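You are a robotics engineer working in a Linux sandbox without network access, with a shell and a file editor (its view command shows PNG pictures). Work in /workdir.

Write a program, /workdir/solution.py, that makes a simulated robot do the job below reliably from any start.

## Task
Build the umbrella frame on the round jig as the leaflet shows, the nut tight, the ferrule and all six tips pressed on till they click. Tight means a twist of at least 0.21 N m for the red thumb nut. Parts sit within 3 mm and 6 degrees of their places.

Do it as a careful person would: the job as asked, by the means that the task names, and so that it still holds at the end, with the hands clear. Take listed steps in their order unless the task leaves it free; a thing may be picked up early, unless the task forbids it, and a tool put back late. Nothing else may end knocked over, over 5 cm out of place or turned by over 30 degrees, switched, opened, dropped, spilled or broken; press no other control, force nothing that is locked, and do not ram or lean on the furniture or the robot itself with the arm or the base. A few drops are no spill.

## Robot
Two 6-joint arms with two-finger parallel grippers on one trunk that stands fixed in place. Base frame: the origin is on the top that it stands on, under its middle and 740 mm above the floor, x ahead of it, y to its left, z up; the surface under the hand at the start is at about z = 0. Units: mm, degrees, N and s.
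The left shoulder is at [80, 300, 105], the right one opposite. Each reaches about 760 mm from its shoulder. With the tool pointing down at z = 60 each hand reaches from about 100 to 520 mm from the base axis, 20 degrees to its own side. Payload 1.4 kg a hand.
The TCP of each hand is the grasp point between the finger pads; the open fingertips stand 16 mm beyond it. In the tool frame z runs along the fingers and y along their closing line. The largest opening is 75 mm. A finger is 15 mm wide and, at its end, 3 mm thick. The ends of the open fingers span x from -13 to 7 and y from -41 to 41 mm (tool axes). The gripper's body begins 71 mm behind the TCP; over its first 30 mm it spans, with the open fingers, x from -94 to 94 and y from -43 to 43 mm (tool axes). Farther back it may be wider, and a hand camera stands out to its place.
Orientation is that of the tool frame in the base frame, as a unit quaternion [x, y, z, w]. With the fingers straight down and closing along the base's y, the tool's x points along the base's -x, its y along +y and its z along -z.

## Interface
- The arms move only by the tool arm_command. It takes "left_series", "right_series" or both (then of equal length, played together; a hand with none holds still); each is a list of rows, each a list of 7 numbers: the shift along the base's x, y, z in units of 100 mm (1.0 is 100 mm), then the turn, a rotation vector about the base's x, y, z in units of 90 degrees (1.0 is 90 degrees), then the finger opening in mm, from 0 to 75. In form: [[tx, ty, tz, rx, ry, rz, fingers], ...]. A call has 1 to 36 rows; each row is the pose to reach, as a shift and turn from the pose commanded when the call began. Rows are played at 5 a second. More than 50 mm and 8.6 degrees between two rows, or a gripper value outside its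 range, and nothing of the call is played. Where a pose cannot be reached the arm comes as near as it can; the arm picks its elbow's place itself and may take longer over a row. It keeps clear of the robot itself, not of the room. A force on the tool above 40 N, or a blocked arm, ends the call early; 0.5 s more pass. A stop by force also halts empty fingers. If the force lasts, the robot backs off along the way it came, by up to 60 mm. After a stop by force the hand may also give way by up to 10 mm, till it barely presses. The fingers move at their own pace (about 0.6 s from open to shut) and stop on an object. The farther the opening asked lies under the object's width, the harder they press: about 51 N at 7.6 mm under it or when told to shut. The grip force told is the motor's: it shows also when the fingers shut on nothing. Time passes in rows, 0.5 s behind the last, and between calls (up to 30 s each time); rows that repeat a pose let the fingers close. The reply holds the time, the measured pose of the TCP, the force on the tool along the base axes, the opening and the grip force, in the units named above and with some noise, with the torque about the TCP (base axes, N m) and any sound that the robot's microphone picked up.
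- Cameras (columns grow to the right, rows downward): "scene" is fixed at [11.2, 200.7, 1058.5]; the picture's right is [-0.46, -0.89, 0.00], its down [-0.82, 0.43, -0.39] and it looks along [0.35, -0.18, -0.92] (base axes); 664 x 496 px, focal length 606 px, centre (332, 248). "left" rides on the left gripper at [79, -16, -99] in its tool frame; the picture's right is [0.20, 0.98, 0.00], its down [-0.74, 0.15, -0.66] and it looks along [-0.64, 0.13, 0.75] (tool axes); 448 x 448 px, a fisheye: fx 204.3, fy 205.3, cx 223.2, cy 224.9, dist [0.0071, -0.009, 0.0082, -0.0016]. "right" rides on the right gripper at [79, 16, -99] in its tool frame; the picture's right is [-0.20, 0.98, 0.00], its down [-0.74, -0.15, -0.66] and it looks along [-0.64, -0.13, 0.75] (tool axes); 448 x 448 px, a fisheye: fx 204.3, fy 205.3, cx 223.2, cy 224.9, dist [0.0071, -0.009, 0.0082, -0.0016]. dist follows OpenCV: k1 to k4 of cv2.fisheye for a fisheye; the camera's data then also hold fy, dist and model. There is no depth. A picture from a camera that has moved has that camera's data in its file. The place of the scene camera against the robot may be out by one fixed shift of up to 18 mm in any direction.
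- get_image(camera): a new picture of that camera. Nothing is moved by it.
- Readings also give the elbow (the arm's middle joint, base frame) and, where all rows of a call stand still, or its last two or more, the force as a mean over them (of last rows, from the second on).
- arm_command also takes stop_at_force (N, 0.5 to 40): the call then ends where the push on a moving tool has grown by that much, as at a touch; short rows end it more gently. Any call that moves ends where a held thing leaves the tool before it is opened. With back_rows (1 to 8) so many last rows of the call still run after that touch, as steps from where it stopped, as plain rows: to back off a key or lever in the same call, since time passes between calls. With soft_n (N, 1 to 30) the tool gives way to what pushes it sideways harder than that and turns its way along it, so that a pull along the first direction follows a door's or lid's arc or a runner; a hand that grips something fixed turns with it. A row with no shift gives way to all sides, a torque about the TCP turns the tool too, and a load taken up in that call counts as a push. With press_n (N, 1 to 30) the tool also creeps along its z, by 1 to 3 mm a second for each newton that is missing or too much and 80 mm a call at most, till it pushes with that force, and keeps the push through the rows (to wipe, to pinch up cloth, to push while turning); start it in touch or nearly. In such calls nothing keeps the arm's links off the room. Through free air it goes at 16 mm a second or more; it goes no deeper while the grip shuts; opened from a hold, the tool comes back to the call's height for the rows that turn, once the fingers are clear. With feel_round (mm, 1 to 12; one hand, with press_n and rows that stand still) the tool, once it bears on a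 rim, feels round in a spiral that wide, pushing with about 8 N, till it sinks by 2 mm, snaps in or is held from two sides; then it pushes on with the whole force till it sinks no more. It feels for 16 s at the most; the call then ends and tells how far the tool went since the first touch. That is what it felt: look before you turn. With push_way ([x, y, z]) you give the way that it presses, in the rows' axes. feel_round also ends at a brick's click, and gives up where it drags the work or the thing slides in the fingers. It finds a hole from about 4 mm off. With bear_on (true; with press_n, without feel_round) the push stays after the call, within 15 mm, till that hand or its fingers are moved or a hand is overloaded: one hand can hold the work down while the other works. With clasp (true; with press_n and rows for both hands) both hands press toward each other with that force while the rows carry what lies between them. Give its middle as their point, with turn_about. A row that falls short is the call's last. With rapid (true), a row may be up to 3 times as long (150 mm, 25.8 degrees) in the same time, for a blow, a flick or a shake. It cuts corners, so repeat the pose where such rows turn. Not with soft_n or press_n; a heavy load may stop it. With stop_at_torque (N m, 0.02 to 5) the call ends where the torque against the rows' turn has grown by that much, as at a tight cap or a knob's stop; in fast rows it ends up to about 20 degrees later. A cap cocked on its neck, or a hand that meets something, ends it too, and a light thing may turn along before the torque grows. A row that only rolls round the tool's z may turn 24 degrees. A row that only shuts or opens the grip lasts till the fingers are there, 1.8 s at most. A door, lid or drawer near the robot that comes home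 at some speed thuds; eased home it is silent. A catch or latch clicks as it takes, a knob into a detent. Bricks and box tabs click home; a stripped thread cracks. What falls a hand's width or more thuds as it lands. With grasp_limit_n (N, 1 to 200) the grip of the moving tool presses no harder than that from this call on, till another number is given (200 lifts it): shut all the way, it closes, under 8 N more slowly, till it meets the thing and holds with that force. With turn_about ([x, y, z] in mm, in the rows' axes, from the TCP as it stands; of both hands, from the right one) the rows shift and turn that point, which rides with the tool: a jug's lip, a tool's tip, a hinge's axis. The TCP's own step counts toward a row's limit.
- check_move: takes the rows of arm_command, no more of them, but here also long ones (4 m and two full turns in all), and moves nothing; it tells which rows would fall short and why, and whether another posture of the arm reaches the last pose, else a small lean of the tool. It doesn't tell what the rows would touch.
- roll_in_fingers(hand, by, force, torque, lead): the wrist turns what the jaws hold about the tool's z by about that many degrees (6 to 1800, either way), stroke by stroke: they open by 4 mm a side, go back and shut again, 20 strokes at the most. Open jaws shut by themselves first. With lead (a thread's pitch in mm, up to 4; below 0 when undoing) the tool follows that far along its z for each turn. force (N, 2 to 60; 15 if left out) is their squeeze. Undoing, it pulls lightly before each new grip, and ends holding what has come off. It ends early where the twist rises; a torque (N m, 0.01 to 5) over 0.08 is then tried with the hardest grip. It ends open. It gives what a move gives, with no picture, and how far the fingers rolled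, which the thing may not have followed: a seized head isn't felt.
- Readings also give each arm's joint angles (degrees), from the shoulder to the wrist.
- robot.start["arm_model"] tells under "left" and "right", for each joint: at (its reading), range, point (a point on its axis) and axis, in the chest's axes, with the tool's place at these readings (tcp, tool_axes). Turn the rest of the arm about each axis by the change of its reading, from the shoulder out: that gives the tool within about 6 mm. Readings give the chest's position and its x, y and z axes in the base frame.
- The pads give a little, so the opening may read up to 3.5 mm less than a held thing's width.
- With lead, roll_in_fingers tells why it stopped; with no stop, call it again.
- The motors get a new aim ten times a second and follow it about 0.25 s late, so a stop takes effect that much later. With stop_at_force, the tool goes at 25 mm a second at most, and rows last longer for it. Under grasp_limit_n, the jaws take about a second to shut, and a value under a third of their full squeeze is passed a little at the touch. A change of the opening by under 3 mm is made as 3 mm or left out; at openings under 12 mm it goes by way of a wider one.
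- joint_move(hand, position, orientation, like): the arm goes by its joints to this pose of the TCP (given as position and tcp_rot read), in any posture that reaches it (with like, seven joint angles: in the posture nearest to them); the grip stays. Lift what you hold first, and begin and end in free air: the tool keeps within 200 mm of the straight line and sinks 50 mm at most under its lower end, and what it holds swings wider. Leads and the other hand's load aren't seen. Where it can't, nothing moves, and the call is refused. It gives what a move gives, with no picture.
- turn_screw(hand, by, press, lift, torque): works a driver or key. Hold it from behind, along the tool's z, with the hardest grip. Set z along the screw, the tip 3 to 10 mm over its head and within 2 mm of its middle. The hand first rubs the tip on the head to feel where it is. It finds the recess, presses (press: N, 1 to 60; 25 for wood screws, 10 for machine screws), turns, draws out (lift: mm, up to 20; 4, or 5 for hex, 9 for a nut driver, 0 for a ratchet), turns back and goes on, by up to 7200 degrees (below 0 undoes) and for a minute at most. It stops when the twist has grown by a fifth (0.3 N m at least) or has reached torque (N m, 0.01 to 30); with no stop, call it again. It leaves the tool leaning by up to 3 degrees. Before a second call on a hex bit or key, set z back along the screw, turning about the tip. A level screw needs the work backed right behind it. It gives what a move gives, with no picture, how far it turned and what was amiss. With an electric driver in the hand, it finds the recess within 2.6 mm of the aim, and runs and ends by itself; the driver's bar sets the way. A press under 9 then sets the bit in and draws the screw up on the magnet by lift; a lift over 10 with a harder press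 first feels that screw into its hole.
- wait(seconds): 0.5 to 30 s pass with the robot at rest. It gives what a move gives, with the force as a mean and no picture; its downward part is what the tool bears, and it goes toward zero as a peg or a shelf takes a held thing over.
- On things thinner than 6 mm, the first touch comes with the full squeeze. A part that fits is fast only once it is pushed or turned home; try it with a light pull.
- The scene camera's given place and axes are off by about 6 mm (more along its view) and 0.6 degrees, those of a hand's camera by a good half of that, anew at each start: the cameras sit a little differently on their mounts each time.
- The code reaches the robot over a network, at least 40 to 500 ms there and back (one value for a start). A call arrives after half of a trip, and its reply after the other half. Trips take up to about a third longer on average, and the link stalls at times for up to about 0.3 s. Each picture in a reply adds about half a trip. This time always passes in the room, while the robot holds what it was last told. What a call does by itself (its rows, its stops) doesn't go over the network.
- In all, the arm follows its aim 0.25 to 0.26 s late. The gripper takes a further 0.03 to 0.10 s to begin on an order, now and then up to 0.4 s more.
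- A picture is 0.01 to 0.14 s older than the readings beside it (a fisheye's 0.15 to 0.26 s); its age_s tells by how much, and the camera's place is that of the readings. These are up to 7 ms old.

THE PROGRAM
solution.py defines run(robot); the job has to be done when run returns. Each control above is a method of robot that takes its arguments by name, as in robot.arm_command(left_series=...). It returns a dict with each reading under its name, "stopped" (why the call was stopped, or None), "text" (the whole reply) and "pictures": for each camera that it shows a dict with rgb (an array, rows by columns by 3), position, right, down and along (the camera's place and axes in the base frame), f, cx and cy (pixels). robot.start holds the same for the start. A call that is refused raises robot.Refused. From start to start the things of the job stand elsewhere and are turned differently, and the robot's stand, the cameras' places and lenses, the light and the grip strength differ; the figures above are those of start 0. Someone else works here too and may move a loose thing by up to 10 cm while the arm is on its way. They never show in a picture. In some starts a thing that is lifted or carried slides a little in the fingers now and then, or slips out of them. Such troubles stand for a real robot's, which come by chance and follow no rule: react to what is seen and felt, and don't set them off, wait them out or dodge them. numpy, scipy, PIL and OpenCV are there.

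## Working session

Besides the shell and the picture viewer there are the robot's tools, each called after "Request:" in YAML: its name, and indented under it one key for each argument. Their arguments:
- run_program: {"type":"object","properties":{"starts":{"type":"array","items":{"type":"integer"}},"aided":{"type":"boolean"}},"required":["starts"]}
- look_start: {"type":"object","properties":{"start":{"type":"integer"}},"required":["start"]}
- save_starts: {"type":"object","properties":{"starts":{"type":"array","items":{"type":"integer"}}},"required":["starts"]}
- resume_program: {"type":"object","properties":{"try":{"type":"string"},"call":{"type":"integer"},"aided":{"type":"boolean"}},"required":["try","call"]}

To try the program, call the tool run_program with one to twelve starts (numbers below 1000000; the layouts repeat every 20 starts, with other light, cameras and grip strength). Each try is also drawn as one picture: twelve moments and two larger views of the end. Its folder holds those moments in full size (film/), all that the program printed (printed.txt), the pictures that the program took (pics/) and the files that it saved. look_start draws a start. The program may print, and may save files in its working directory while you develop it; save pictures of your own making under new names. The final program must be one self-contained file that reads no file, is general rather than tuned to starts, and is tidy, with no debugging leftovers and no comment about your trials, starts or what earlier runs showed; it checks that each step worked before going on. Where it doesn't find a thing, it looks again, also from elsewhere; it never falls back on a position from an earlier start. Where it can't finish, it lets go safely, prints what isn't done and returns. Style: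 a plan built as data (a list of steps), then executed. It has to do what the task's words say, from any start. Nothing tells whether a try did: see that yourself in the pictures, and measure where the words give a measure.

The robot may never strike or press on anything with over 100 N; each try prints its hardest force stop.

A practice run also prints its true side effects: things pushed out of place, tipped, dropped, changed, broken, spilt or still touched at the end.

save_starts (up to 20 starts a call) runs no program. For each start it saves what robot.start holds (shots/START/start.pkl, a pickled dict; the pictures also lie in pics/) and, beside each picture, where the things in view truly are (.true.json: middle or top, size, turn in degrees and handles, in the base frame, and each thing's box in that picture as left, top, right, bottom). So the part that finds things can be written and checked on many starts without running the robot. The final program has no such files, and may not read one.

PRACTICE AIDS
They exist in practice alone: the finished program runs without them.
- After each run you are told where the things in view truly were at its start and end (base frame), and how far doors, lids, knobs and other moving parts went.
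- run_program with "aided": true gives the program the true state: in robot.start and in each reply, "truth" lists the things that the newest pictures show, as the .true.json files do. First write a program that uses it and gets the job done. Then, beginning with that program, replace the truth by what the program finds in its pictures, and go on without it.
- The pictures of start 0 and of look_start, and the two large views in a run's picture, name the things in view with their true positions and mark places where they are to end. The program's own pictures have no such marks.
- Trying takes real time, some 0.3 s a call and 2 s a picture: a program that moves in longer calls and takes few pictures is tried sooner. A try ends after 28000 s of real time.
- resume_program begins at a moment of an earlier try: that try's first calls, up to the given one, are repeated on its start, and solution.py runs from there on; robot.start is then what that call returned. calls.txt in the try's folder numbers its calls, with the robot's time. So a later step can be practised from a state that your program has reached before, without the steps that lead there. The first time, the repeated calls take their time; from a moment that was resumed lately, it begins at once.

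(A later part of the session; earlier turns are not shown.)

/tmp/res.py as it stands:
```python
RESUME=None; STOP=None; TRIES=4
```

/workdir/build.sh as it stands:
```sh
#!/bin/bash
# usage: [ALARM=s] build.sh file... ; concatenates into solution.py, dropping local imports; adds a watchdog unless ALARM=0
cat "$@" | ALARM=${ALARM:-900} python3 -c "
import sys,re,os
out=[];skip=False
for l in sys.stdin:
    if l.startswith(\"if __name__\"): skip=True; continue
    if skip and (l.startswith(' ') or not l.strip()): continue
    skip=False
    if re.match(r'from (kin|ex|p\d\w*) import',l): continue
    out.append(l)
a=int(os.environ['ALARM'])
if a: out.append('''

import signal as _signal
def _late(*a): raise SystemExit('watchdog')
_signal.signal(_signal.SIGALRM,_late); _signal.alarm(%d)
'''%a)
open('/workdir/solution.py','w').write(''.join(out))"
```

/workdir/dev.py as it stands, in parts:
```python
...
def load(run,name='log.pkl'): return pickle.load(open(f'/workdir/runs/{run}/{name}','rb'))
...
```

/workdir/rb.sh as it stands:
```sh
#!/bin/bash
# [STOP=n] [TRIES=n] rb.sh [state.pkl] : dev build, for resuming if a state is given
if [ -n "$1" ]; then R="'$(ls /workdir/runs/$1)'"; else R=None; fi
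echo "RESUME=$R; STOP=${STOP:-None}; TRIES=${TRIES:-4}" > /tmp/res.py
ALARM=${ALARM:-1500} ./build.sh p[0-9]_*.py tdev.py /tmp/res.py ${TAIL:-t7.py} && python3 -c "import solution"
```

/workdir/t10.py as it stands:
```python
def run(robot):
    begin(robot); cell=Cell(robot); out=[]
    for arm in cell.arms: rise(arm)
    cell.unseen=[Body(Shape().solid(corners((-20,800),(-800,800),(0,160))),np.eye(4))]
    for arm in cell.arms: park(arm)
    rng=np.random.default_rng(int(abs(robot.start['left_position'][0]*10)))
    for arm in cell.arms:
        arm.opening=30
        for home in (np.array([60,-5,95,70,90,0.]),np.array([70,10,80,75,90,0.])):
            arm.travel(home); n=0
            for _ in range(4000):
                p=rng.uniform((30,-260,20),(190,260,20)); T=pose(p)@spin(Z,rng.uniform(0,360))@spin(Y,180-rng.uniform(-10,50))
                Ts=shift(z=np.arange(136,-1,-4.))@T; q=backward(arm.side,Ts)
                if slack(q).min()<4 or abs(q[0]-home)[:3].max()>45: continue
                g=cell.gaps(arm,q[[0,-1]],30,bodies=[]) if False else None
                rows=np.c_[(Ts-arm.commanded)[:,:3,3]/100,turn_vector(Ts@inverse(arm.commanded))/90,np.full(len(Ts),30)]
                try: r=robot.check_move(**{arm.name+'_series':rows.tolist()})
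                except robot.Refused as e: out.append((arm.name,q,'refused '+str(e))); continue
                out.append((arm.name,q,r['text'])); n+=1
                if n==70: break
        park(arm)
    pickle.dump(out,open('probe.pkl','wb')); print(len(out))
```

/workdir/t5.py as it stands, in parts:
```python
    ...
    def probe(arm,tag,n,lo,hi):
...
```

```bash
cd /workdir; cat p5_see.py
```

```text
from p4_arm import *


# ---------------------------------------------------------------- finding things

# Lowest and highest brightness, redness and blueness against the table (logarithms), and the softness of these bounds.
COLOURS = {"black": [(-9, -0.22, 0.03), (-0.7, 0.02, 0.35), (0.3, 0.1, 0.12)],
           "blue": [(-9, -9, 0.4), (9, -0.25, 9), (1, 0.15, 0.2)],
           "cream": [(0.4, -0.12, -0.3), (9, 0.04, -0.06), (0.8, 0.1, 0.15)],
           "green": [(-9, -9, -0.15), (9, -0.25, 0.2), (1, 0.12, 0.1)],
           "red": [(-9, 0.55, -0.3), (9, 9, 0.3), (1, 0.25, 0.2)],
           "white": [(0.25, -0.2, 0.1), (9, 0, 0.3), (0.5, 0.1, 0.1)],
           "wood": [(-1.5, 0.1, -0.45), (0.1, 0.3, -0.13), (0.2, 0.1, 0.12)],
           "yellow": [(-9, -0.1, -9), (9, 0.35, -0.7), (1, 0.15, 0.3)]}


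def grid(low, high, step, height=0.0):
    x, y = np.meshgrid(*(np.arange(a, b, step) for a, b in zip(low, high)), indexing="ij")
    return np.stack([x, y, np.full_like(x, height, float)], -1)


def view_quality(picture, points, blockers=()):
    """How well the picture shows these points; zero where it does not."""
    eye = picture.world()[:3, 3]
    far = length(points - eye)
    steep = (eye[2] - points[..., 2]) / far
    seen = picture.inside(picture.project(points), 4) & (steep > 0.3) & (far < 520)
    for body in [*picture.robot, *blockers]:
        seen[seen] = ~body.hides(eye, points[seen], 2.5)
    return seen * (steep * 200 / np.maximum(far, 150)) ** 2


def tinted(picture, colour):
    """For each pixel, how much it has that colour."""
    if picture.tints is None:
        points = grid((0, -560), (700, 560), 14)
        weights = view_quality(picture, points)
        logs = np.log(picture.rgb.astype(np.float32) + 4)
        tints = np.stack([logs.mean(2), logs[..., 0] - logs[..., 1], logs[..., 2] - logs[..., 1]], -1)
        u, v = picture.project(points[weights > 0]).astype(int).T
        picture.tints = tints - np.median(tints[v, u] if len(u) > 20 else tints.reshape(-1, 3), 0)
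    low, high, soft = np.array(COLOURS[colour], np.float32)
    return np.clip(1 - np.maximum(low - picture.tints, picture.tints - high) / soft, 0, 1).prod(2)


def chart(pictures, colour, low, high, step, height, blockers):
    """A map of a colour on a level plane: the sums over the pictures of its share times weight, and of the weight."""
    points, coarse = grid(low, high, step, height), grid(np.add(low, step), np.add(high, step), 3 * step, height)
    total, weights = np.zeros((2,) + points.shape[:2], np.float32)
    for picture in pictures:
        weight = view_quality(picture, coarse, blockers).repeat(3, 0).repeat(3, 1)[:len(points), :points.shape[1]] ** 2
        pixels = np.zeros(points.shape[:2] + (2,), np.float32)
        pixels[weight > 0] = picture.project(points[weight > 0])
        total += weight * cv2.remap(tinted(picture, colour), pixels[..., 0], pixels[..., 1], cv2.INTER_LINEAR)
        weights += weight
    return total, weights


def footprint(shape, T, bore, step):
    """Masks of a shape from above and of the ground around it."""
    half = int(length(place(T, shape.points)[:, :2]).max() / step + 9 / step) + 2
    cells = grid([-half * step] * 2, [(half + 0.5) * step] * 2, step, -50)
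    gaps = np.full(cells.shape[:2], np.inf)
    for points in shape.corners:
        edges = ConvexHull(place(T, points)[:, :2]).equations
        gaps = np.minimum(gaps, (cells[..., :2] @ edges[:, :2].T + edges[:, 2]).max(2))
    hole = length(cells[..., :2]) < bore
    return ((gaps < 0) & ~hole).astype(np.float32), ((gaps > 1.5) & (gaps < 8) | hole).astype(np.float32)


def suspects(kind, rest, pictures, low, high, floor, blockers, yaws=None):
    """Poses at which the colours suggest a thing of this kind, each with its score, the likeliest first."""
    extent = place(rest, kind.shape.points)
    size = np.ptp(extent, axis=0)
    step = 4.0 if size[:2].min() > 55 else 2.0
    height = floor + size[2] * (0.95 if kind.bore else 0.6 if step < 4 else 0.4)
    area = np.subtract(low, size[0] / 2 + 10), np.add(high, size[0] / 2 + 10)
    total, weights = chart(pictures, kind.colour, *area, step, height, blockers)
    upright = abs(rest[2, 2]) > 0.9
    if upright and not kind.fold:
        yaws = [0]
    else:
        yaws = np.arange(*(yaws or (0, 360 / kind.fold if upright else 360)), min(20, 600 / size[0]))
    scores = []
    for yaw in yaws:
        means = [cv2.filter2D(total, -1, mask, borderType=cv2.BORDER_CONSTANT)
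                 / (cv2.filter2D(weights, -1, mask, borderType=cv2.BORDER_CONSTANT) + 0.004 * mask.sum())
                 for mask in footprint(kind.shape, spin(Z, yaw) @ rest, kind.bore, step)]
        scores.append(means[0] - means[1])
    best, score, places = np.argmax(scores, 0), np.max(scores, 0), grid(*area, step, floor)
    likely = (score > 0.15) & ((places[..., :2] >= low) & (places[..., :2] <= high)).all(2)
    best, score, places = best[likely], score[likely], places[likely]
    for body in blockers:
        probes = place(inverse(body.world()), places + 3 * Z)
        score[body.shape.distance(probes, np.zeros(len(probes)), 10) < 1.5] = 0
    while score.any():
        i = score.argmax()
        yield score[i], pose(places[i]) @ spin(Z, yaws[best[i]]) @ rest
        along = abs((places - places[i]) @ spin(Z, yaws[best[i]])[:3, :2])
        score[(along < size[:2] * 0.7 + 4).all(1)] = 0


def fit_on_top(part, picture, blockers, spread=(4, 4, 0.7, 0.3, 0.3, 8)):
    """Fits a thing that rests on a level top to one picture. Returns how well it matches."""
    stance = Frame(pose(part.middle()))
    part.hang(stance)
    sight = Sight(picture, part, [*picture.robot, *blockers])
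    fit([sight], {stance: spread}, (6, 4, 2, 2))
    part.hang(None)
    return sight.match


def best_views(pictures, point, blockers, count):
    quality = np.array([view_quality(picture, point[None], blockers)[0] for picture in pictures])
    return [pictures[i] for i in np.argsort(-quality)[:count] if quality[i] > 0.3 * quality.max()]


def confirm(kind, T, pictures, blockers, either_way=True):
    """The part near pose T that suits the best views, and how well it does."""
    tries = [(0, Part(kind, T))]
    middle = tries[0][1].middle()
    views = best_views(pictures, middle, blockers, 3)
    for turn in (0, 180)[:2 if either_way and not tries[0][1].upright() else 1] if views else ():
        parts = [Part(kind, pose(middle) @ spin(Z, turn) @ pose(-middle) @ T) for _ in views]
        matches = [fit_on_top(part, view, blockers) for part, view in zip(parts, views)]
        tries.append((np.mean(sorted(matches)[-2:]), parts[int(np.argmax(matches * 0.9 ** np.arange(len(views))))]))
    return max(tries, key=lambda entry: entry[0])


def candidates(kind, pictures, blockers, low=(10, -540), high=(700, 540), floor=0.0, yaws=None, count=4):
    """Parts of that kind in the pictures, each with its match, the likeliest first."""
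    found = [(score, *confirm(kind, T, pictures, blockers, yaws is None)) for score, T in
             itertools.islice(suspects(kind, kind.rest, pictures, low, high, floor, blockers, yaws), count)]
    return [entry[1:] for entry in sorted(found, key=lambda entry: -entry[0] * entry[1] ** 2)]


def find_leaflet(jig, pictures):
    tries, shape = [], leaflet_shape()
    for x, y in itertools.product((155, 175, 195), range(-140, 141, 35)):
        leaflet = Body(shape, shift(*jig.pose[:2, 3] + [x, y]))
        sights = [Sight(picture, leaflet, [picture.parent, jig]) for picture in pictures]
        fit(sights, {leaflet: (10, 25, 0.01, 0.01, 0.01, 2)}, (12, 7, 4))
        tries.append((np.mean([sight.match for sight in sights]), leaflet))
    return max(tries, key=lambda entry: entry[0])


def find_jig(picture, shape, yaws):
    """The jig as one picture shows it, with the share of its edges that were found."""
    total, weights = chart([picture], "green", (100, -400), (600, 300), 4.0, 9, ())
    radius = length(grid((-136, -136), (137, 137), 4.0))
    score = cv2.filter2D((total / (weights + 1e-9) - 0.4) * (weights > 0), -1,
                         (radius < 118) * 1.0 - (radius > 118) * (radius < 135), borderType=cv2.BORDER_CONSTANT)
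    centre = grid((100, -400), (600, 300), 4.0)[np.unravel_index(score.argmax(), score.shape)]
    tries = []
    for yaw in yaws:
        jig = Body(shape, pose(centre) @ spin(Z, yaw))
        sight = Sight(picture, jig, [picture.parent])
        fit([sight], {jig: pose_spread(12, 3)}, (15, 11, 8, 5, 3, 2))
        tries.append((sight.match, jig))
    return max(tries, key=lambda entry: entry[0])


def viewpoints(arm, target, distance, elevation=75.0, turn=None, lean=0.0):
    """Joint angles that show the target from about that distance and elevation, the best first.
    `turn` is the camera's heading against the arm's, and `lean` tilts the hand sideways."""
    turns, tilts, above, scale = (a.ravel() for a in np.meshgrid(
        np.arange(-110, 111, 10.0), np.arange(-30, 61, 7.5), (8, 18, 28, 38), (0.8, 0.9, 1, 1.15, 1.3, 1.5)))
    tools = spin(Z, heading(target - arm.shoulder) + turns) @ spin(Y, -tilts) @ spin(X, lean) @ spin(Y, 180)
    rays = (tools @ arm.mount @ spin(X, above))[:, :3, 2]
    tools[:, :3, 3] = target - rays * (distance * scale)[:, None] - (tools @ arm.mount)[:, :3, 3]
    q = arm.backward(tools)
    cost = (((np.degrees(np.arcsin(-rays[:, 2])) - elevation) / 15) ** 2 + ((scale - 1) / 0.2) ** 2
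            + ((above - 25) / 15) ** 2 + (length(q - arm.goal) / 120 if turn is None else ((turns - turn) / 15) ** 2))
    order = np.flatnonzero(slack(q) > 5)
    return q[order[np.argsort(cost[order])]]


def side_views(arm, target):
    """Joint angles of any kind that show the target from aside, the nearest views first."""
    turns, tilts, leans, around, off, far = np.random.default_rng(0).uniform(
        (-120, -20, -45, 0, 0, 130), (120, 80, 45, 360, 1, 330), (24000, 6)).T
    tools = spin(Z, heading(target - arm.shoulder) + turns) @ spin(Y, -tilts) @ spin(X, leans) @ spin(Y, 180)
    sight_lines = (arm.mount @ spin(Z, around) @ spin(X, 52 * np.sqrt(off)))[:, :3, 2:3]
    rays = (tools[:, :3, :3] @ sight_lines)[..., 0]
    tools[:, :3, 3] = target - rays * far[:, None] - (tools @ arm.mount)[:, :3, 3]
    q = arm.backward(tools)
    past_fingers = angle_between(sight_lines[..., 0], -arm.mount[:3, 3] * [1, 1, 0.3]) > 45
    order = np.flatnonzero((slack(q) > 5) & (abs(rays[:, 2] + 0.65) < 0.27) & past_fingers)
    return q[order[np.argsort(far[order])]]


def clear_ones(cell, arm, postures, gap=18):
    for batch in np.array_split(postures, len(postures) // 60 + 1)[:50] if len(postures) else ():
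        yield from batch[cell.clearance(arm, batch, arm.opening) > gap]


# ---------------------------------------------------------------- calibration

MOUNT_SPREAD = pose_spread(0.4, 0.25)


def find_mount(arm, pictures):
    """Where the camera sits on the hand, from the outlines of the open fingers."""
    tries = []
    for start in [(0, 0, 0), (0, 5, 0), (0, -5, 0), (4, 0, 3), (-4, 0, -3)]:
        mount, fingers = Frame(shift(*start) @ arm.mount), Body(finger_outlines(75), np.eye(4))
        sights = [Sight(picture.copy(np.eye(4), mount), fingers) for picture in pictures]
        fit(sights, {mount: pose_spread(4, 0.3)}, (10, 6, 3, 2))
        tries.append((np.mean([sight.match for sight in sights]), mount.pose))
    match, mount = max(tries, key=lambda entry: entry[0])
    if match < 0.6:
        raise Setback(f"the {arm.name} camera does not show the fingers")
    return mount


def calibrate(cell, jig, samples):
    """Fits the trunk's lean, the arms' errors and the jig's place to the samples,
    each a picture with the jig's pose in its camera's frame."""
    data = []
    for arm in cell.arms:
        own = [picture for picture in samples if picture.arm is arm]
        if own:
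            q = np.array([picture.joints for picture in own])
            data.append((arm, q, error_terms(arm.side, q), inverse(np.array([samples[picture] for picture in own]))))

    def unpack(x):
        return (jig.pose @ shift(x[0], x[1]) @ spin(Z, x[2]), trunk_pose(TRUNK_GUESS + x[3:5] * TRUNK_SPREAD),
                [(ERROR_GUESS + y[6:] * ERROR_SPREAD, entry[0].seen_mount @ nudge(y[:6] * MOUNT_SPREAD))
                 for y, entry in zip(x[5:].reshape(len(data), -1), data)])

    def residuals(x):
        jig_pose, trunk, arms = unpack(x)
        misses = [motion(inverse(jig_pose @ cameras) @ trunk @ forward(arm.side, q + terms @ errors) @ mount)
                  for (errors, mount), (arm, q, terms, cameras) in zip(arms, data)]
        return np.r_[(np.concatenate(misses) / pose_spread(0.5, 0.12)).ravel(), x[3:] * 0.7]

    start = np.zeros(5 + len(data) * (6 + len(ERROR_GUESS)))
    rough = least_squares(residuals, start, max_nfev=10).x
    result = least_squares(residuals, rough, loss="soft_l1", f_scale=2, max_nfev=20)
    jig.pose, cell.trunk, arms = unpack(result.x)
    for (errors, mount), (arm, *_) in zip(arms, data):
        arm.goal = arm.goal + error_terms(arm.side, arm.goal) @ (errors - arm.errors)
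        arm.errors, arm.mount = errors, mount
    for arm in cell.arms:
        arm.sense()
    for picture in cell.pictures:
        arm = picture.arm
        picture.pose, picture.parent.pose = arm.mount, arm.forward(arm.true_joints(picture.joints))
        picture.tints = None
    return result


def rise(arm):
    """Lifts the hand straight off the things around it, tilting it as far as the arm needs."""
    start = arm.aim()
    for tilt in range(10, 50, 2):
        top = shift(z=200 - start[2, 3]) @ start @ spin(Y, -tilt)
        if slack(arm.backward(top)) > 8:
            return arm.glide(top, mm=20)
    raise Setback(f"the {arm.name} arm cannot rise")


def park(arm):
    """Takes the arm out of the way; the other one goes first if it bars the way."""
    if abs(arm.goal - PARKED).max() > 3:
        try:
            arm.travel(PARKED)
        except Setback:
            arm.cell.other(arm).travel(PARKED)
            arm.travel(PARKED)


def look_at(cell, arm, target, distance, **how):
    """A picture of the target, or None if the arm has no view of it."""
    q = next(clear_ones(cell, arm, viewpoints(arm, np.asarray(target, float), distance, **how)), None)
    if q is not None:
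        arm.travel(q)
        cell.pictures.append(arm.picture())
        return cell.pictures[-1]


JIG_VIEWS = [(0, 55, 0, 330), (-60, 55, 0, 290), (-25, 45, 20, 300), (25, 70, -20, 290), (65, 55, 0, 290), (0, 40, 0, 300)]
TABLE_VIEWS = [(130, 100), (250, 380), (480, 380), (560, 230), (300, 170)]


def survey(cell):
    unknown = Shape().solid(corners((-20, 800), (-800, 800), (0, 45))).solid(corners((180, 520), (-280, 200), (0, 125)))
    unknown.solid(corners((320, 520), (170, 520), (0, 155)))
    unknown.solid(np.r_[corners((460, 800), (-400, 300), (0,)), corners((590, 800), (-400, 300), (320,))])
    unknown = Body(unknown, np.eye(4))
    for arm in cell.arms:
        rise(arm)
    cell.unseen = [unknown]
    for arm in cell.arms:
        park(arm)
    jig, samples = Body(jig_shape(), shift(350, -40)), {}
    for arm in cell.right, cell.left:
        for turn, elevation, lean, distance in JIG_VIEWS:
            picture = look_at(cell, arm, jig.pose[:3, 3] + 30 * Z, distance, elevation=elevation, turn=turn, lean=lean)
            if picture:
                yaws = heading(jig.pose[:, 0]) + np.array([-4, 0, 4]) if samples else np.arange(0, 60, 5)
                match, seen = find_jig(picture, jig.shape, yaws)
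                if not samples:
                    jig.pose = shift(*seen.pose[:2, 3]) @ spin(Z, heading(seen.pose[:, 0]))
                if match > 0.8:
                    samples[picture] = inverse(picture.world()) @ seen.pose
                    calibrate(cell, jig, samples)
        arm.seen_mount = find_mount(arm, [picture for picture in cell.pictures if picture.arm is arm])
        calibrate(cell, jig, samples)
        for x, y in TABLE_VIEWS:
            look_at(cell, arm, (x, -arm.side * y, 0), 280)
        park(arm)
    return jig, samples


def refine_calibration(cell, jig, samples):
    for picture in cell.pictures:
        seen = Body(jig.shape, jig.pose)
        sight = Sight(picture, seen, [picture.parent])
        if sight.select({}) > 300 and picture.inside(picture.project(jig.pose[:3, 3]), 70):
            fit([sight], {seen: pose_spread(5, 1)}, (6, 4, 2, 2))
            if sight.match > 0.8:
                samples[picture] = inverse(picture.world()) @ seen.pose
    return calibrate(cell, jig, samples)


# ---------------------------------------------------------------- taking stock

SURE = 0.78
SEARCH_SPOTS = [(x, s * y, 0) for y in (130, 400) for x in (200, 400, 580) for s in (1, -1)]


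def look(cell, target, distance, **how):
    """A picture of the target, as a list, by the arm that has the better view of it."""
    target = np.asarray(target, float)
    for arm in sorted(cell.arms, key=lambda arm: abs(length(arm.shoulder - target) - 330)):
        park(cell.other(arm))
        picture = look_at(cell, arm, target, distance, **how)
        if picture:
            return [picture]
    return []


def search(cell, kind, pictures, spots=SEARCH_SPOTS, sure=SURE, **where):
    """Adds a thing of that kind to the known bodies. If the pictures do not show one, the arms look at the spots."""
    for spot in [None, *spots]:
        pictures = pictures if spot is None else look(cell, spot, 270)
        for match, part in candidates(kind, pictures, cell.bodies, **where)[:2]:
            if 0.45 < match < sure:
                closer = look(cell, part.middle(), 140 + part.radius)
                match, part = confirm(kind, part.pose, closer, cell.bodies, "yaws" not in where)
            if match >= sure:
                cell.bodies.append(part)
                return part
    raise Setback(f"the {kind.name} was not found")


STOCK = {SHAFT: 1, RIB: 6, TIP: 6, WASHER: 1, NUT: 1, CROWN: 1, SPACER: 1, COVER: 1, RUNNER: 1, FERRULE: 1}
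RACKS = [(RIB_RACK, (-90, 90), RIB, 16, -90), (TIP_RACK, (-180, 0), TIP, 10, 90)]


def missing(cell, kind):
    things = [*cell.bodies, *(arm.load for arm in cell.arms)]
    return STOCK.get(kind, 1) - sum(isinstance(thing, Part) and thing.kind is kind for thing in things)


def take_stock(cell, pictures, spots=()):
    """Finds the racks and the parts whose places are not known, looking first at the spots if need be."""
    spots = [*spots, *SEARCH_SPOTS]
    for rack_kind, yaws, kind, floor, turn in RACKS:
        if missing(cell, rack_kind):
            search(cell, rack_kind, pictures, spots, sure=0.65, yaws=yaws, count=2)
        rack = cell.loose(rack_kind)[0]
        box, yaw = place(rack.pose, rack.shape.points)[:, :2], heading(rack.pose[:, 0]) + turn
        for closer in False, True:
            if missing(cell, kind):
                views = look(cell, rack.middle(), 220) if closer else pictures
                found = candidates(kind, views, cell.bodies, box.min(0), box.max(0), floor, (yaw - 4, yaw + 9), 7)
                cell.bodies += [part for match, part in found[:missing(cell, kind)] if match > 0.5]
    if missing(cell, SHAFT):
        cell.bodies.append(Part(SHAFT, rack.pose @ shift(z=10)))
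    for kind in STOCK:
        for _ in range(missing(cell, kind)):
            search(cell, kind, pictures, spots)


def look_again(cell, spot):
    """Looks over the table around a spot, forgets what is no longer in its place and finds it again."""
    pictures = [picture for turn in (-40, 40) for picture in look(cell, spot, 260, turn=turn)]
    for part in [body for body in cell.bodies if isinstance(body, Part) and not body.parent]:
        others = [body for body in cell.bodies if body is not part]
        if length(part.middle() - spot) < 60 + part.radius and confirm(part.kind, part.pose, pictures, others, False)[0] < 0.45:
            cell.bodies.remove(part)
    take_stock(cell, pictures, [spot + (x, y, 0) for x, y in ((-70, 0), (0, 70), (0, -70), (70, 0))])
```

```bash
cd /workdir; cat p2_fit.py
```

```text
from p1_geo import *


# ---------------------------------------------------------------- fitting shapes to pictures

class Sight:
    """The edges of one body in one picture; `blockers` are the bodies that may hide it."""

    STEP, GAMMA = 0.5, 1.8

    def __init__(self, picture, body, blockers=(), weight=1.0):
        self.picture, self.body, self.weight = picture, body, weight
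        eye = picture.world()[:3, 3]
        line = body.middle() - eye
        self.blockers = []
        for blocker in blockers:
            off = blocker.middle() - eye
            share = np.clip(off @ line / (line @ line), 0, 1)
            if blocker is not body and length(off - share * line) < blocker.radius + body.radius + 5:
                self.blockers.append(blocker)
        self.frames = set(picture.chain()) ^ set(body.chain())

    def locate(self, changes):
        return inverse(self.picture.world(changes)) @ self.body.world(changes)

    def select(self, changes):
        """Picks the edge samples that should show, with their pixels and the directions across them."""
        T, picture, shape = self.locate(changes), self.picture, self.body.shape
        eye = inverse(T)[:3, 3]
        points, tangents, outward, shows = shape.samples(eye)
        index = np.flatnonzero(shows & picture.inside(picture.pixels(place(T, points))))
        index = index[~shape.hides(eye, points[index])]
        for blocker in self.blockers:
            to_blocker = inverse(blocker.world(changes)) @ self.body.world(changes)
            index = index[~blocker.shape.hides(place(to_blocker, eye), place(to_blocker, points[index]), 0.6)]
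        self.index, self.points = index, points[index]
        self.pixels = picture.pixels(place(T, self.points))
        run = picture.pixels(place(T, self.points + 0.1 * tangents[index])) - self.pixels
        away = picture.pixels(place(T, self.points + 0.1 * outward[index])) - self.pixels
        self.normals = unit(run[:, ::-1] * [1, -1])
        self.normals[(away * self.normals).sum(1) < 0] *= -1
        self.on_outline = outward[index].any(1)
        return len(index)

    def search(self, changes, reach):
        """Finds the three likeliest edges across each sample, within `reach` pixels."""
        if not self.select(changes):
            self.found = self.strength = np.zeros((0, 3))
            return
        steps = np.arange(-reach - 1.5, reach + 1.6, self.STEP)
        line = self.pixels[:, None] + steps[:, None] * self.normals[:, None]
        beside = self.normals[:, None, ::-1] * [1, -1]
        strips = self.picture.read(np.concatenate([line - beside, line, line + beside]), cv2.INTER_CUBIC)
        profile = np.maximum(strips.reshape(3, *line.shape[:2], 3).mean(0), 0)
        light = profile ** self.GAMMA
        slope = (light[:, 4:] + light[:, 3:-1] - light[:, 1:-3] - light[:, :-4]) / 3
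        level = profile[:, 3:-3].mean(2)
        slope = np.sqrt((slope ** 2).sum(2) + 3 * ((slope - slope.mean(2, keepdims=True)) ** 2).sum(2))
        before, here, after = slope[:, :-2], slope[:, 1:-1], slope[:, 2:]
        strength = np.where((here >= before) & (here > after), here, 0)
        strength /= self.GAMMA * (level + 3) ** (self.GAMMA - 1) * (level + 40)
        offset = steps[3:-3] + self.STEP * 0.5 * (before - after) / np.minimum(before - 2 * here + after, -1e-6)
        best = np.argsort(-strength, 1)[:, :3]
        self.found = np.take_along_axis(offset, best, 1)
        strength = np.take_along_axis(strength, best, 1)
        self.strength = np.clip((strength - 0.035) / 0.1, 0, 1) * np.sqrt(strength / (strength[:, :1] + 1e-9))

    def offsets(self, changes):
        moved = self.picture.pixels(place(self.locate(changes), self.points)) - self.pixels
        return (moved * self.normals).sum(1)

    def information(self):
        """How sharply the edges that should show pin the body down, along its own axes."""
        self.select({})
        slopes = np.array([self.offsets({self.body: pose(0.1 * axis)}) for axis in (X, Y, Z)]) / 0.1
        return slopes @ slopes.T

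    def misses(self, offsets, scale):
        """Distance of each sample from its likeliest edge, and the trust in that edge."""
        miss = offsets[:, None] - self.found
        trust = self.strength / (1 + (miss / scale) ** 2) ** 2
        best = trust.argmax(1)[:, None]
        self.miss = np.take_along_axis(miss, best, 1)[:, 0]
        self.trust = np.take_along_axis(trust, best, 1)[:, 0]
        return self.miss, self.trust * self.weight

    @property
    def match(self):
        """The share of the expected edges that were found in place; the outline counts most."""
        weights = np.where(self.on_outline, 1.0, 0.3)
        return float(weights[self.trust > 0.12].sum() / max(weights.sum(), 8))


def fit(sights, free, reaches=(6, 3, 2), noise=1.0):
    """Moves the frames in `free`, each known within six spreads or a covariance, till the sights'
    edges lie on those of the pictures. Returns the frames' new covariances."""
    frames = list(free)
    blocks = [slice(6 * i, 6 * i + 6) for i in range(len(frames))]
    prior = np.zeros((6 * len(frames),) * 2)
    for frame, block in zip(frames, blocks):
        spread = np.asarray(free[frame], float)
        prior[block, block] = np.linalg.inv(spread) if spread.ndim == 2 else np.diag(np.maximum(spread, 1e-3) ** -2)
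    x = np.zeros(len(prior))
    changes = {frame: np.eye(4) for frame in frames}
    for reach in reaches:
        slopes, x0 = [], x
        for sight in sights:
            sight.search(changes, reach)
            slopes.append(np.zeros((len(sight.points), len(x))))
            for frame, block in zip(frames, blocks):
                for k in range(6) if frame in sight.frames else ():
                    changed = {**changes, frame: nudge(x[block] + 0.01 * np.eye(6)[k])}
                    slopes[-1][:, block.start + k] = sight.offsets(changed) / 0.01
        for scale in np.geomspace(reach * 0.7, max(reach * 0.25, 0.7), 5):
            hessian, gradient = prior, prior @ x
            for sight, slope in zip(sights, slopes):
                miss, trust = sight.misses(slope @ (x - x0), scale)
                weighted = slope.T * trust / max(noise, scale) ** 2
                hessian, gradient = hessian + weighted @ slope, gradient + weighted @ miss
            x = x - np.linalg.solve(hessian, gradient)
        changes = {frame: nudge(x[block]) for frame, block in zip(frames, blocks)}
    for sight in sights:
        sight.misses(sight.offsets(changes), 0.8)
    for frame in frames:
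        frame.pose = frame.pose @ changes[frame]
    covariance = np.linalg.inv(hessian)
    return {frame: covariance[block, block] for frame, block in zip(frames, blocks)}
```

```bash
cd /workdir; sed -i 's/corners((-20,800),(-800,800),(0,160))/corners((200,800),(-800,800),(0,130))/' t10.py; TAIL=t10.py ALARM=1500 ./rb.sh; grep -n -i -B8 -A3 "did not click" runs/045_start42/say.txt | cut -c1-170 | head -80
```

```text
210-  20.0 561 4.5 2.2 1.2 [-0.  6.  3.  6. -1.  0.] F 18.1 1.0 [] 
211-  22.0 562 5.1 3.2 1.2 [ 0.  6.  4.  6. -1.  1.] F 19.0 0.7 [] 
212-  24.0 563 7.1 3.3 1.2 [ 0.  7.  4.  7. -1.  0.] F 22.8 0.3 [] 
213-  26.0 564 9.4 3.3 1.2 [ 0.  7.  4.  8. -1.  0.] F 23.9 0.9 [] 
214-  28.0 565 11.6 3.7 1.1 [ 0.  8.  4.  8. -1.  0.] F 24.8 2.1 [] 
215-  30.0 566 12.1 3.5 1.3 [ 0.  8.  5.  9. -1.  1.] F 25.8 1.0 [] 
216-  32.0 567 12.4 3.4 1.3 [ 0.  9.  5.  9. -1.  1.] F 26.9 1.0 [] 
217-  34.0 568 12.8 3.0 1.4 [-0.  9.  6.  9. -1.  0.] F 30.1 1.2 [] 
218:SETBACK ferrule home 569 the ferrule did not click
219-press ferrule right [41. 19. 69. 72. 88. -5.] 32.0
220-  seen 0.965079365079365 [-0.  -2.1 -0.8 -0.2 -0.   0.4]
221-  4.0 585 2.0 3.0 0.9 [0. 1. 1. 0. 0. 0.] F -2.6 6.0 [] 
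--
225-  12.0 589 5.4 6.8 1.2 [ 0.  4.  2.  2.  0. -0.] F 13.2 0.5 [] 
226-  14.0 590 5.9 6.9 1.1 [ 0.  4.  2.  3.  0. -0.] F 14.1 1.1 [] 
227-  16.0 591 6.9 8.9 1.8 [-0.  4.  3.  2.  0. -0.] F 13.9 3.6 [] 
228-  18.0 592 7.2 8.8 1.6 [ 0.  5.  3.  3.  1. -0.] F 18.8 2.4 [] 
229-  20.0 593 7.8 9.2 1.9 [-0.  6.  4.  3.  1. -0.] F 18.6 3.3 [] 
230-  22.0 594 9.6 10.5 2.0 [-0.  6.  4.  4.  1. -0.] F 20.3 1.1 [] 
231-  24.0 595 11.2 10.7 2.5 [-0.  6.  4.  4.  1. -0.] F 22.8 3.0 [] 
232-  26.0 596 14.1 11.4 3.0 [-0.  7.  5.  5.  1. -0.] F 23.4 2.1 [] 
233:SETBACK ferrule home 597 the ferrule did not click
234-press ferrule right [40. 19. 69. 72. 87. -5.] 32.0
235-  seen 0.9532258064516128 [ 0.5  2.2  1.4  0.4 -0.1 -0.3]
236-  4.0 610 0.6 1.2 0.3 [-0.  1.  1.  1. -0. -0.] F 5.4 1.2 [] 
--
280-  4.0 704 -4.1 1.9 0.8 [-1. -0.  1.  4.  3.  0.] F 4.0 0.6 [] 
281-  6.0 705 -3.0 1.5 0.8 [-2.  0.  1.  6.  5.  1.] F 10.8 1.9 [] 
282-  8.0 706 -2.1 2.2 0.5 [-2.  0.  2.  6.  6.  0.] F 8.5 0.9 [] 
283-  10.0 707 -0.9 1.5 0.5 [-2.  0.  2.  8.  7.  0.] F 11.6 0.9 [] 
284-  12.0 708 0.0 1.4 0.5 [-3.  0.  2. 10.  9.  0.] F 9.9 0.9 [] 
285-  14.0 709 0.7 1.2 0.8 [-3.  0.  2. 11. 10.  0.] F 12.2 1.6 [] 
286-  16.0 710 1.6 0.8 0.8 [-3.  0.  2. 13. 11.  1.] F 15.4 1.4 [] 
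287-  18.0 711 2.3 0.5 0.7 [-4.  0.  3. 14. 13.  1.] F 18.5 0.7 [] 
288:SETBACK tip 2 712 the tip 2 did not click
289-  set down [ 0.8 -0.2  0.7 -0.   0.1 -0.2] [-0.8, -0.4, 0.3]
290-take tip right 729 match 0.99 [ 0.5  1.1 -0.8  0.3  0.   0. ]
291-  top 0.8 [1.5, 1.7, 3.6]
--
368-  6.0 916 -1.9 7.6 1.6 [ 1.  1.  1.  5. -5.  0.] F 8.6 1.3 [] 
369-  8.0 917 -1.3 8.6 1.4 [ 1.  0.  2.  6. -6.  0.] F 6.3 0.6 [] 
370-  10.0 918 -0.7 8.1 1.7 [ 1.  1.  1.  8. -7.  0.] F 14.2 1.6 [] 
371-  12.0 919 0.4 9.4 1.5 [ 1.  1.  2.  9. -8.  0.] F 13.2 2.3 [] 
372-  14.0 920 1.1 9.4 1.5 [  2.   1.   2.  10. -10.  -0.] F 15.5 0.9 [] 
373-  16.0 921 1.8 9.5 1.7 [  2.   1.   2.  12. -11.   0.] F 14.2 0.9 [] 
374-  18.0 922 2.3 10.9 1.9 [  2.   0.   3.  13. -12.   0.] F 18.2 1.8 [] 
375-  20.0 923 3.1 11.9 2.1 [  2.   1.   3.  15. -14.  -0.] F 19.7 1.8 [] 
376:SETBACK tip 6 924 the tip 6 did not click
377-  set down [ 0.6  0.1 -0.4  0.2  0.  -0.2] [-0.3, 0.8, 0.1]
378-take tip left 939 match 0.99 [ 0.5 -1.8 -0.6  0.8  0.  -0. ]
379-  top 0.5 [1.0, -2.5, 2.7]
```

Request:
run_program:
  starts: [0,1]

```text
start 0: the program ran to its end; ended at 160 s after 290 calls; force stops 0; side effects: none; picture: runs/047_start0/film.png
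truly, at the start (base frame, mm): umbrella shaft middle [473.0, 346.0, 81.0], turned -92.0 degrees; black runner middle [571.0, 433.0, 16.0], turned -175.0 degrees; cream spacer middle [139.0, 198.0, 10.0], turned 159.0 degrees; white crown middle [288.0, 211.0, 8.0], turned -165.0 degrees; black rib middle [367.0, -299.0, 20.0], turned 109.0 degrees; black rib middle [404.0, -290.0, 20.0], turned 109.0 degrees; black rib middle [441.0, -280.0, 20.0], turned 109.0 degrees; black rib middle [475.0, -262.0, 20.0], turned 109.0 degrees; black rib middle [512.0, -253.0, 20.0], turned 109.0 degrees; black rib middle [549.0, -244.0, 20.0], turned 109.0 degrees; black cover middle [184.0, 13.0, 4.0], turned -19.0 degrees; blue washer middle [481.0, -116.0, 4.0], turned -67.0 degrees; yellow tip middle [473.0, 301.0, 16.0], turned -92.0 degrees; yellow tip middle [471.0, 268.0, 16.0], turned -92.0 degrees; yellow tip middle [470.0, 235.0, 16.0], turned -92.0 degrees; yellow tip middle [469.0, 202.0, 16.0], turned -92.0 degrees
truly, at the end (base frame, mm): umbrella shaft middle [473.0, 346.0, 81.0], turned -92.0 degrees; black runner middle [571.0, 433.0, 16.0], turned -175.0 degrees; cream spacer middle [139.0, 198.0, 10.0], turned 159.0 degrees; white crown middle [288.0, 211.0, 8.0], turned -165.0 degrees; black rib middle [367.0, -299.0, 20.0], turned 109.0 degrees; black rib middle [404.0, -290.0, 20.0], turned 109.0 degrees; black rib middle [441.0, -280.0, 20.0], turned 109.0 degrees; black rib middle [475.0, -262.0, 20.0], turned 109.0 degrees; black rib middle [512.0, -253.0, 20.0], turned 109.0 degrees; black rib middle [549.0, -244.0, 20.0], turned 109.0 degrees; black cover middle [184.0, 13.0, 4.0], turned -19.0 degrees; blue washer middle [481.0, -116.0,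 4.0], turned -67.0 degrees; yellow tip middle [473.0, 301.0, 16.0], turned -92.0 degrees; yellow tip middle [471.0, 268.0, 16.0], turned -92.0 degrees; yellow tip middle [470.0, 235.0, 16.0], turned -92.0 degrees; yellow tip middle [469.0, 202.0, 16.0], turned -92.0 degrees
280

start 1: the program ran to its end; ended at 71 s after 290 calls; force stops 0; side effects: none; picture: runs/047_start1/film.png
truly, at the start (base frame, mm): umbrella shaft middle [456.0, 440.0, 81.0], turned -88.0 degrees; black runner middle [142.0, 190.0, 16.0], turned -33.0 degrees; cream spacer middle [201.0, -40.0, 10.0], turned 4.0 degrees; white crown middle [243.0, 182.0, 8.0], turned 24.0 degrees; black rib middle [192.0, -248.0, 20.0], turned 100.0 degrees; black rib middle [230.0, -245.0, 20.0], turned 100.0 degrees; black rib middle [268.0, -241.0, 20.0], turned 100.0 degrees; black rib middle [305.0, -229.0, 20.0], turned 100.0 degrees; black rib middle [342.0, -225.0, 20.0], turned 100.0 degrees; black rib middle [380.0, -222.0, 20.0], turned 100.0 degrees; black cover middle [235.0, 358.0, 4.0], turned 97.0 degrees; blue washer middle [336.0, 353.0, 4.0], turned 125.0 degrees; yellow tip middle [460.0, 395.0, 16.0], turned -88.0 degrees; yellow tip middle [461.0, 362.0, 16.0], turned -88.0 degrees; yellow tip middle [462.0, 329.0, 16.0], turned -88.0 degrees; yellow tip middle [464.0, 296.0, 16.0], turned -88.0 degrees
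truly, at the end (base frame, mm): umbrella shaft middle [456.0, 440.0, 81.0], turned -88.0 degrees; black runner middle [142.0, 190.0, 16.0], turned -33.0 degrees; cream spacer middle [201.0, -40.0, 10.0], turned 4.0 degrees; white crown middle [243.0, 182.0, 8.0], turned 24.0 degrees; black rib middle [192.0, -248.0, 20.0], turned 100.0 degrees; black rib middle [230.0, -245.0, 20.0], turned 100.0 degrees; black rib middle [268.0, -241.0, 20.0], turned 100.0 degrees; black rib middle [305.0, -229.0, 20.0], turned 100.0 degrees; black rib middle [342.0, -225.0, 20.0], turned 100.0 degrees; black rib middle [380.0, -222.0, 20.0], turned 100.0 degrees; black cover middle [235.0, 358.0, 4.0], turned 97.0 degrees; blue washer middle [336.0, 353.0, 4.0], turned 125.0 degrees; yellow tip middle [460.0, 395.0, 16.0], turned -88.0 degrees; yellow tip middle [461.0, 362.0, 16.0], turned -88.0 degrees; yellow tip middle [462.0, 329.0, 16.0], turned -88.0 degrees; yellow tip middle [464.0, 296.0, 16.0], turned -88.0 degrees
280
```

```bash
cd /workdir; cat > q21.py <<'E'
import pickle,collections,re
for r in ('047_start0','047_start1'):
    out=pickle.load(open('runs/%s/probe.pkl'%r,'rb'))
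    c=collections.Counter(re.sub(r'[-\d.]+','#',t)[:200] for a,q,t in out)
    for k,v in c.most_common(8): print(v,repr(k))
    for a,q,t in out:
        if 'body' in t or 'itself' in t: print(t); break
E
python3 q21.py; cat dv.py q20.py
```

```text
182 'every row is in reach'
8 "left hand would fall short: row #, #, #, #, #, #, #, #, #, #, #, #, #, #, #, #, #, #, #, #, #, #, #, #, #, #, #, #, #, #, #, #, #, #, # (row #: the arm would meet the robot's body; short by # mm and #"
5 "right hand would fall short: row #, #, #, #, #, #, #, #, #, #, #, #, #, #, #, #, #, #, #, #, #, #, #, #, #, #, #, #, #, #, #, #, #, #, # (row #: the arm would meet the robot's body; short by # mm and "
4 "left hand would fall short: row #, #, #, #, #, # (row #: the arm would meet the robot's body; short by # mm and # degrees; no clear posture reaches the last pose from here; it does with the tool turne"
4 "right hand would fall short: row #, #, #, #, #, #, #, #, # (row #: the arm would meet the robot's body; short by # mm and # degrees; no clear posture reaches the last pose from here; it does with the "
4 "right hand would fall short: row #, #, #, #, # (row #: the arm would meet the robot's body; short by # mm and # degrees; no clear posture reaches the last pose from here; it does with the tool turned "
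3 "left hand would fall short: row #, #, #, #, #, #, #, # (row #: the arm would meet the robot's body; short by # mm and # degrees; no clear posture reaches the last pose from here; it does with the tool"
3 "left hand would fall short: row #, #, #, #, #, #, #, #, #, #, #, #, #, #, #, #, #, #, #, #, #, # (row #: the arm would meet the robot's body; short by # mm and # degrees; no clear posture reaches the "
left hand would fall short: row 1, 2, 3, 4, 5, 6, 7, 8, 9, 10, 11, 12, 13, 14, 15, 16, 17, 18, 19, 20, 21, 22, 23, 24, 25, 26, 27, 28, 29, 30, 31, 32, 33, 34, 35 (row 1: the arm would meet the robot's body; short by 26.0 mm and 4.0 degrees; no clear posture reaches the last pose from here; it does with the tool turned by [13.0, 4.0, 6.0] degrees about the base axes)
175 'every row is in reach'
12 "right hand would fall short: row #, #, #, #, #, #, #, #, #, #, #, #, #, #, #, #, #, #, #, #, #, #, #, #, #, #, #, #, #, #, #, #, #, #, # (row #: the arm would meet the robot's body; short by # mm and "
8 "left hand would fall short: row #, #, #, #, #, #, #, #, #, #, #, #, #, #, #, #, #, #, #, #, #, #, #, #, #, #, #, #, #, #, #, #, #, #, # (row #: the arm would meet the robot's body; short by # mm and #"
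4 "left hand would fall short: row #, #, #, #, #, # (row #: the arm would meet the robot's body; short by # mm and # degrees; no clear posture reaches the last pose from here; it does with the tool turne"
4 "left hand would fall short: row #, #, #, #, #, #, #, #, #, #, #, #, #, #, #, #, # (row #: the arm would meet the robot's body; short by # mm and # degrees; no clear posture reaches the last pose from "
4 "right hand would fall short: row #, #, #, # (row #: the arm would meet the robot's body; short by # mm and # degrees; no clear posture reaches the last pose from here; it does with the tool turned by "
4 "right hand would fall short: row # (row #: the arm would meet the robot's body; short by # mm and # degrees; no clear posture reaches the last pose from here; it does with the tool turned by [#, #, #]"
3 "left hand would fall short: row #, #, #, #, #, #, #, #, #, #, #, #, #, #, #, #, #, #, # (row #: the arm would meet the robot's body; short by # mm and # degrees; no clear posture reaches the last pose"
left hand would fall short: row 17, 18, 19, 20, 21, 22, 23, 24, 25, 26, 27, 28, 29, 30, 31, 32, 33, 34, 35 (row 17: the arm would meet the robot's body; short by 4.0 mm and 0.0 degrees; no clear posture reaches the last pose from here; it does with the tool turned by [-7.0, 13.0, -4.0] degrees about the base axes)
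"""loads all modules and the dev tail into one namespace"""
import os,re,sys,glob
os.environ['OMP_NUM_THREADS']='1'
from dev import save,crop,draw,rms,truth,plot,Fake
for _f in sorted(glob.glob('/workdir/p[0-9]_*.py'))+['/workdir/tdev.py']:
    exec(compile(re.sub(r'(?m)^from p\d\w* import \*$','',open(_f).read()),_f,'exec'),globals())
cv2.setNumThreads(1)
def got(run,name='stock.pkl'): return undump(glob.glob(f'/workdir/runs/{run}*/{name}')[0])
from dv import *
np.set_printoptions(precision=1,suppress=True,linewidth=170)
run,state=sys.argv[1:3]
cell=got(run,state)['cell']; L=got(run,'log.pkl')
for n,c,args,r in L:
    if str(n) in sys.argv[3:]:
        cell.readings=r; arm=cell.left if 'left_series' in args else cell.right
        for label,q,fr in (('read',arm.read_joints(),None),('true',arm.joints(),1)):
            frames=arm.links(q[None]) if fr else links(arm.side,q[None])
            C,R,k=arm.balls(frames,arm.width,None); C=C[0]
            out=[]
            for name,b in [('stand',cell.stand),('reserve',cell.reserve),('jig',cell.jig)]:
                g=b.shape.distance(place(inverse(b.world()),C[:-5]),R[:-5],40); i=g.argmin()
                out.append('%s %.0f ball %s tool %s r%.0f'%(name,g[i],C[i].round(),place(inverse(frames[6][0]),C[i]).round(),R[i]))
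            print(n,label,q.round(),'tilt %.0f'%angle_between(frames[6][0][:3,2],-Z),'x',frames[6][0][:3,0],'\n   '+'\n   '.join(out))
```

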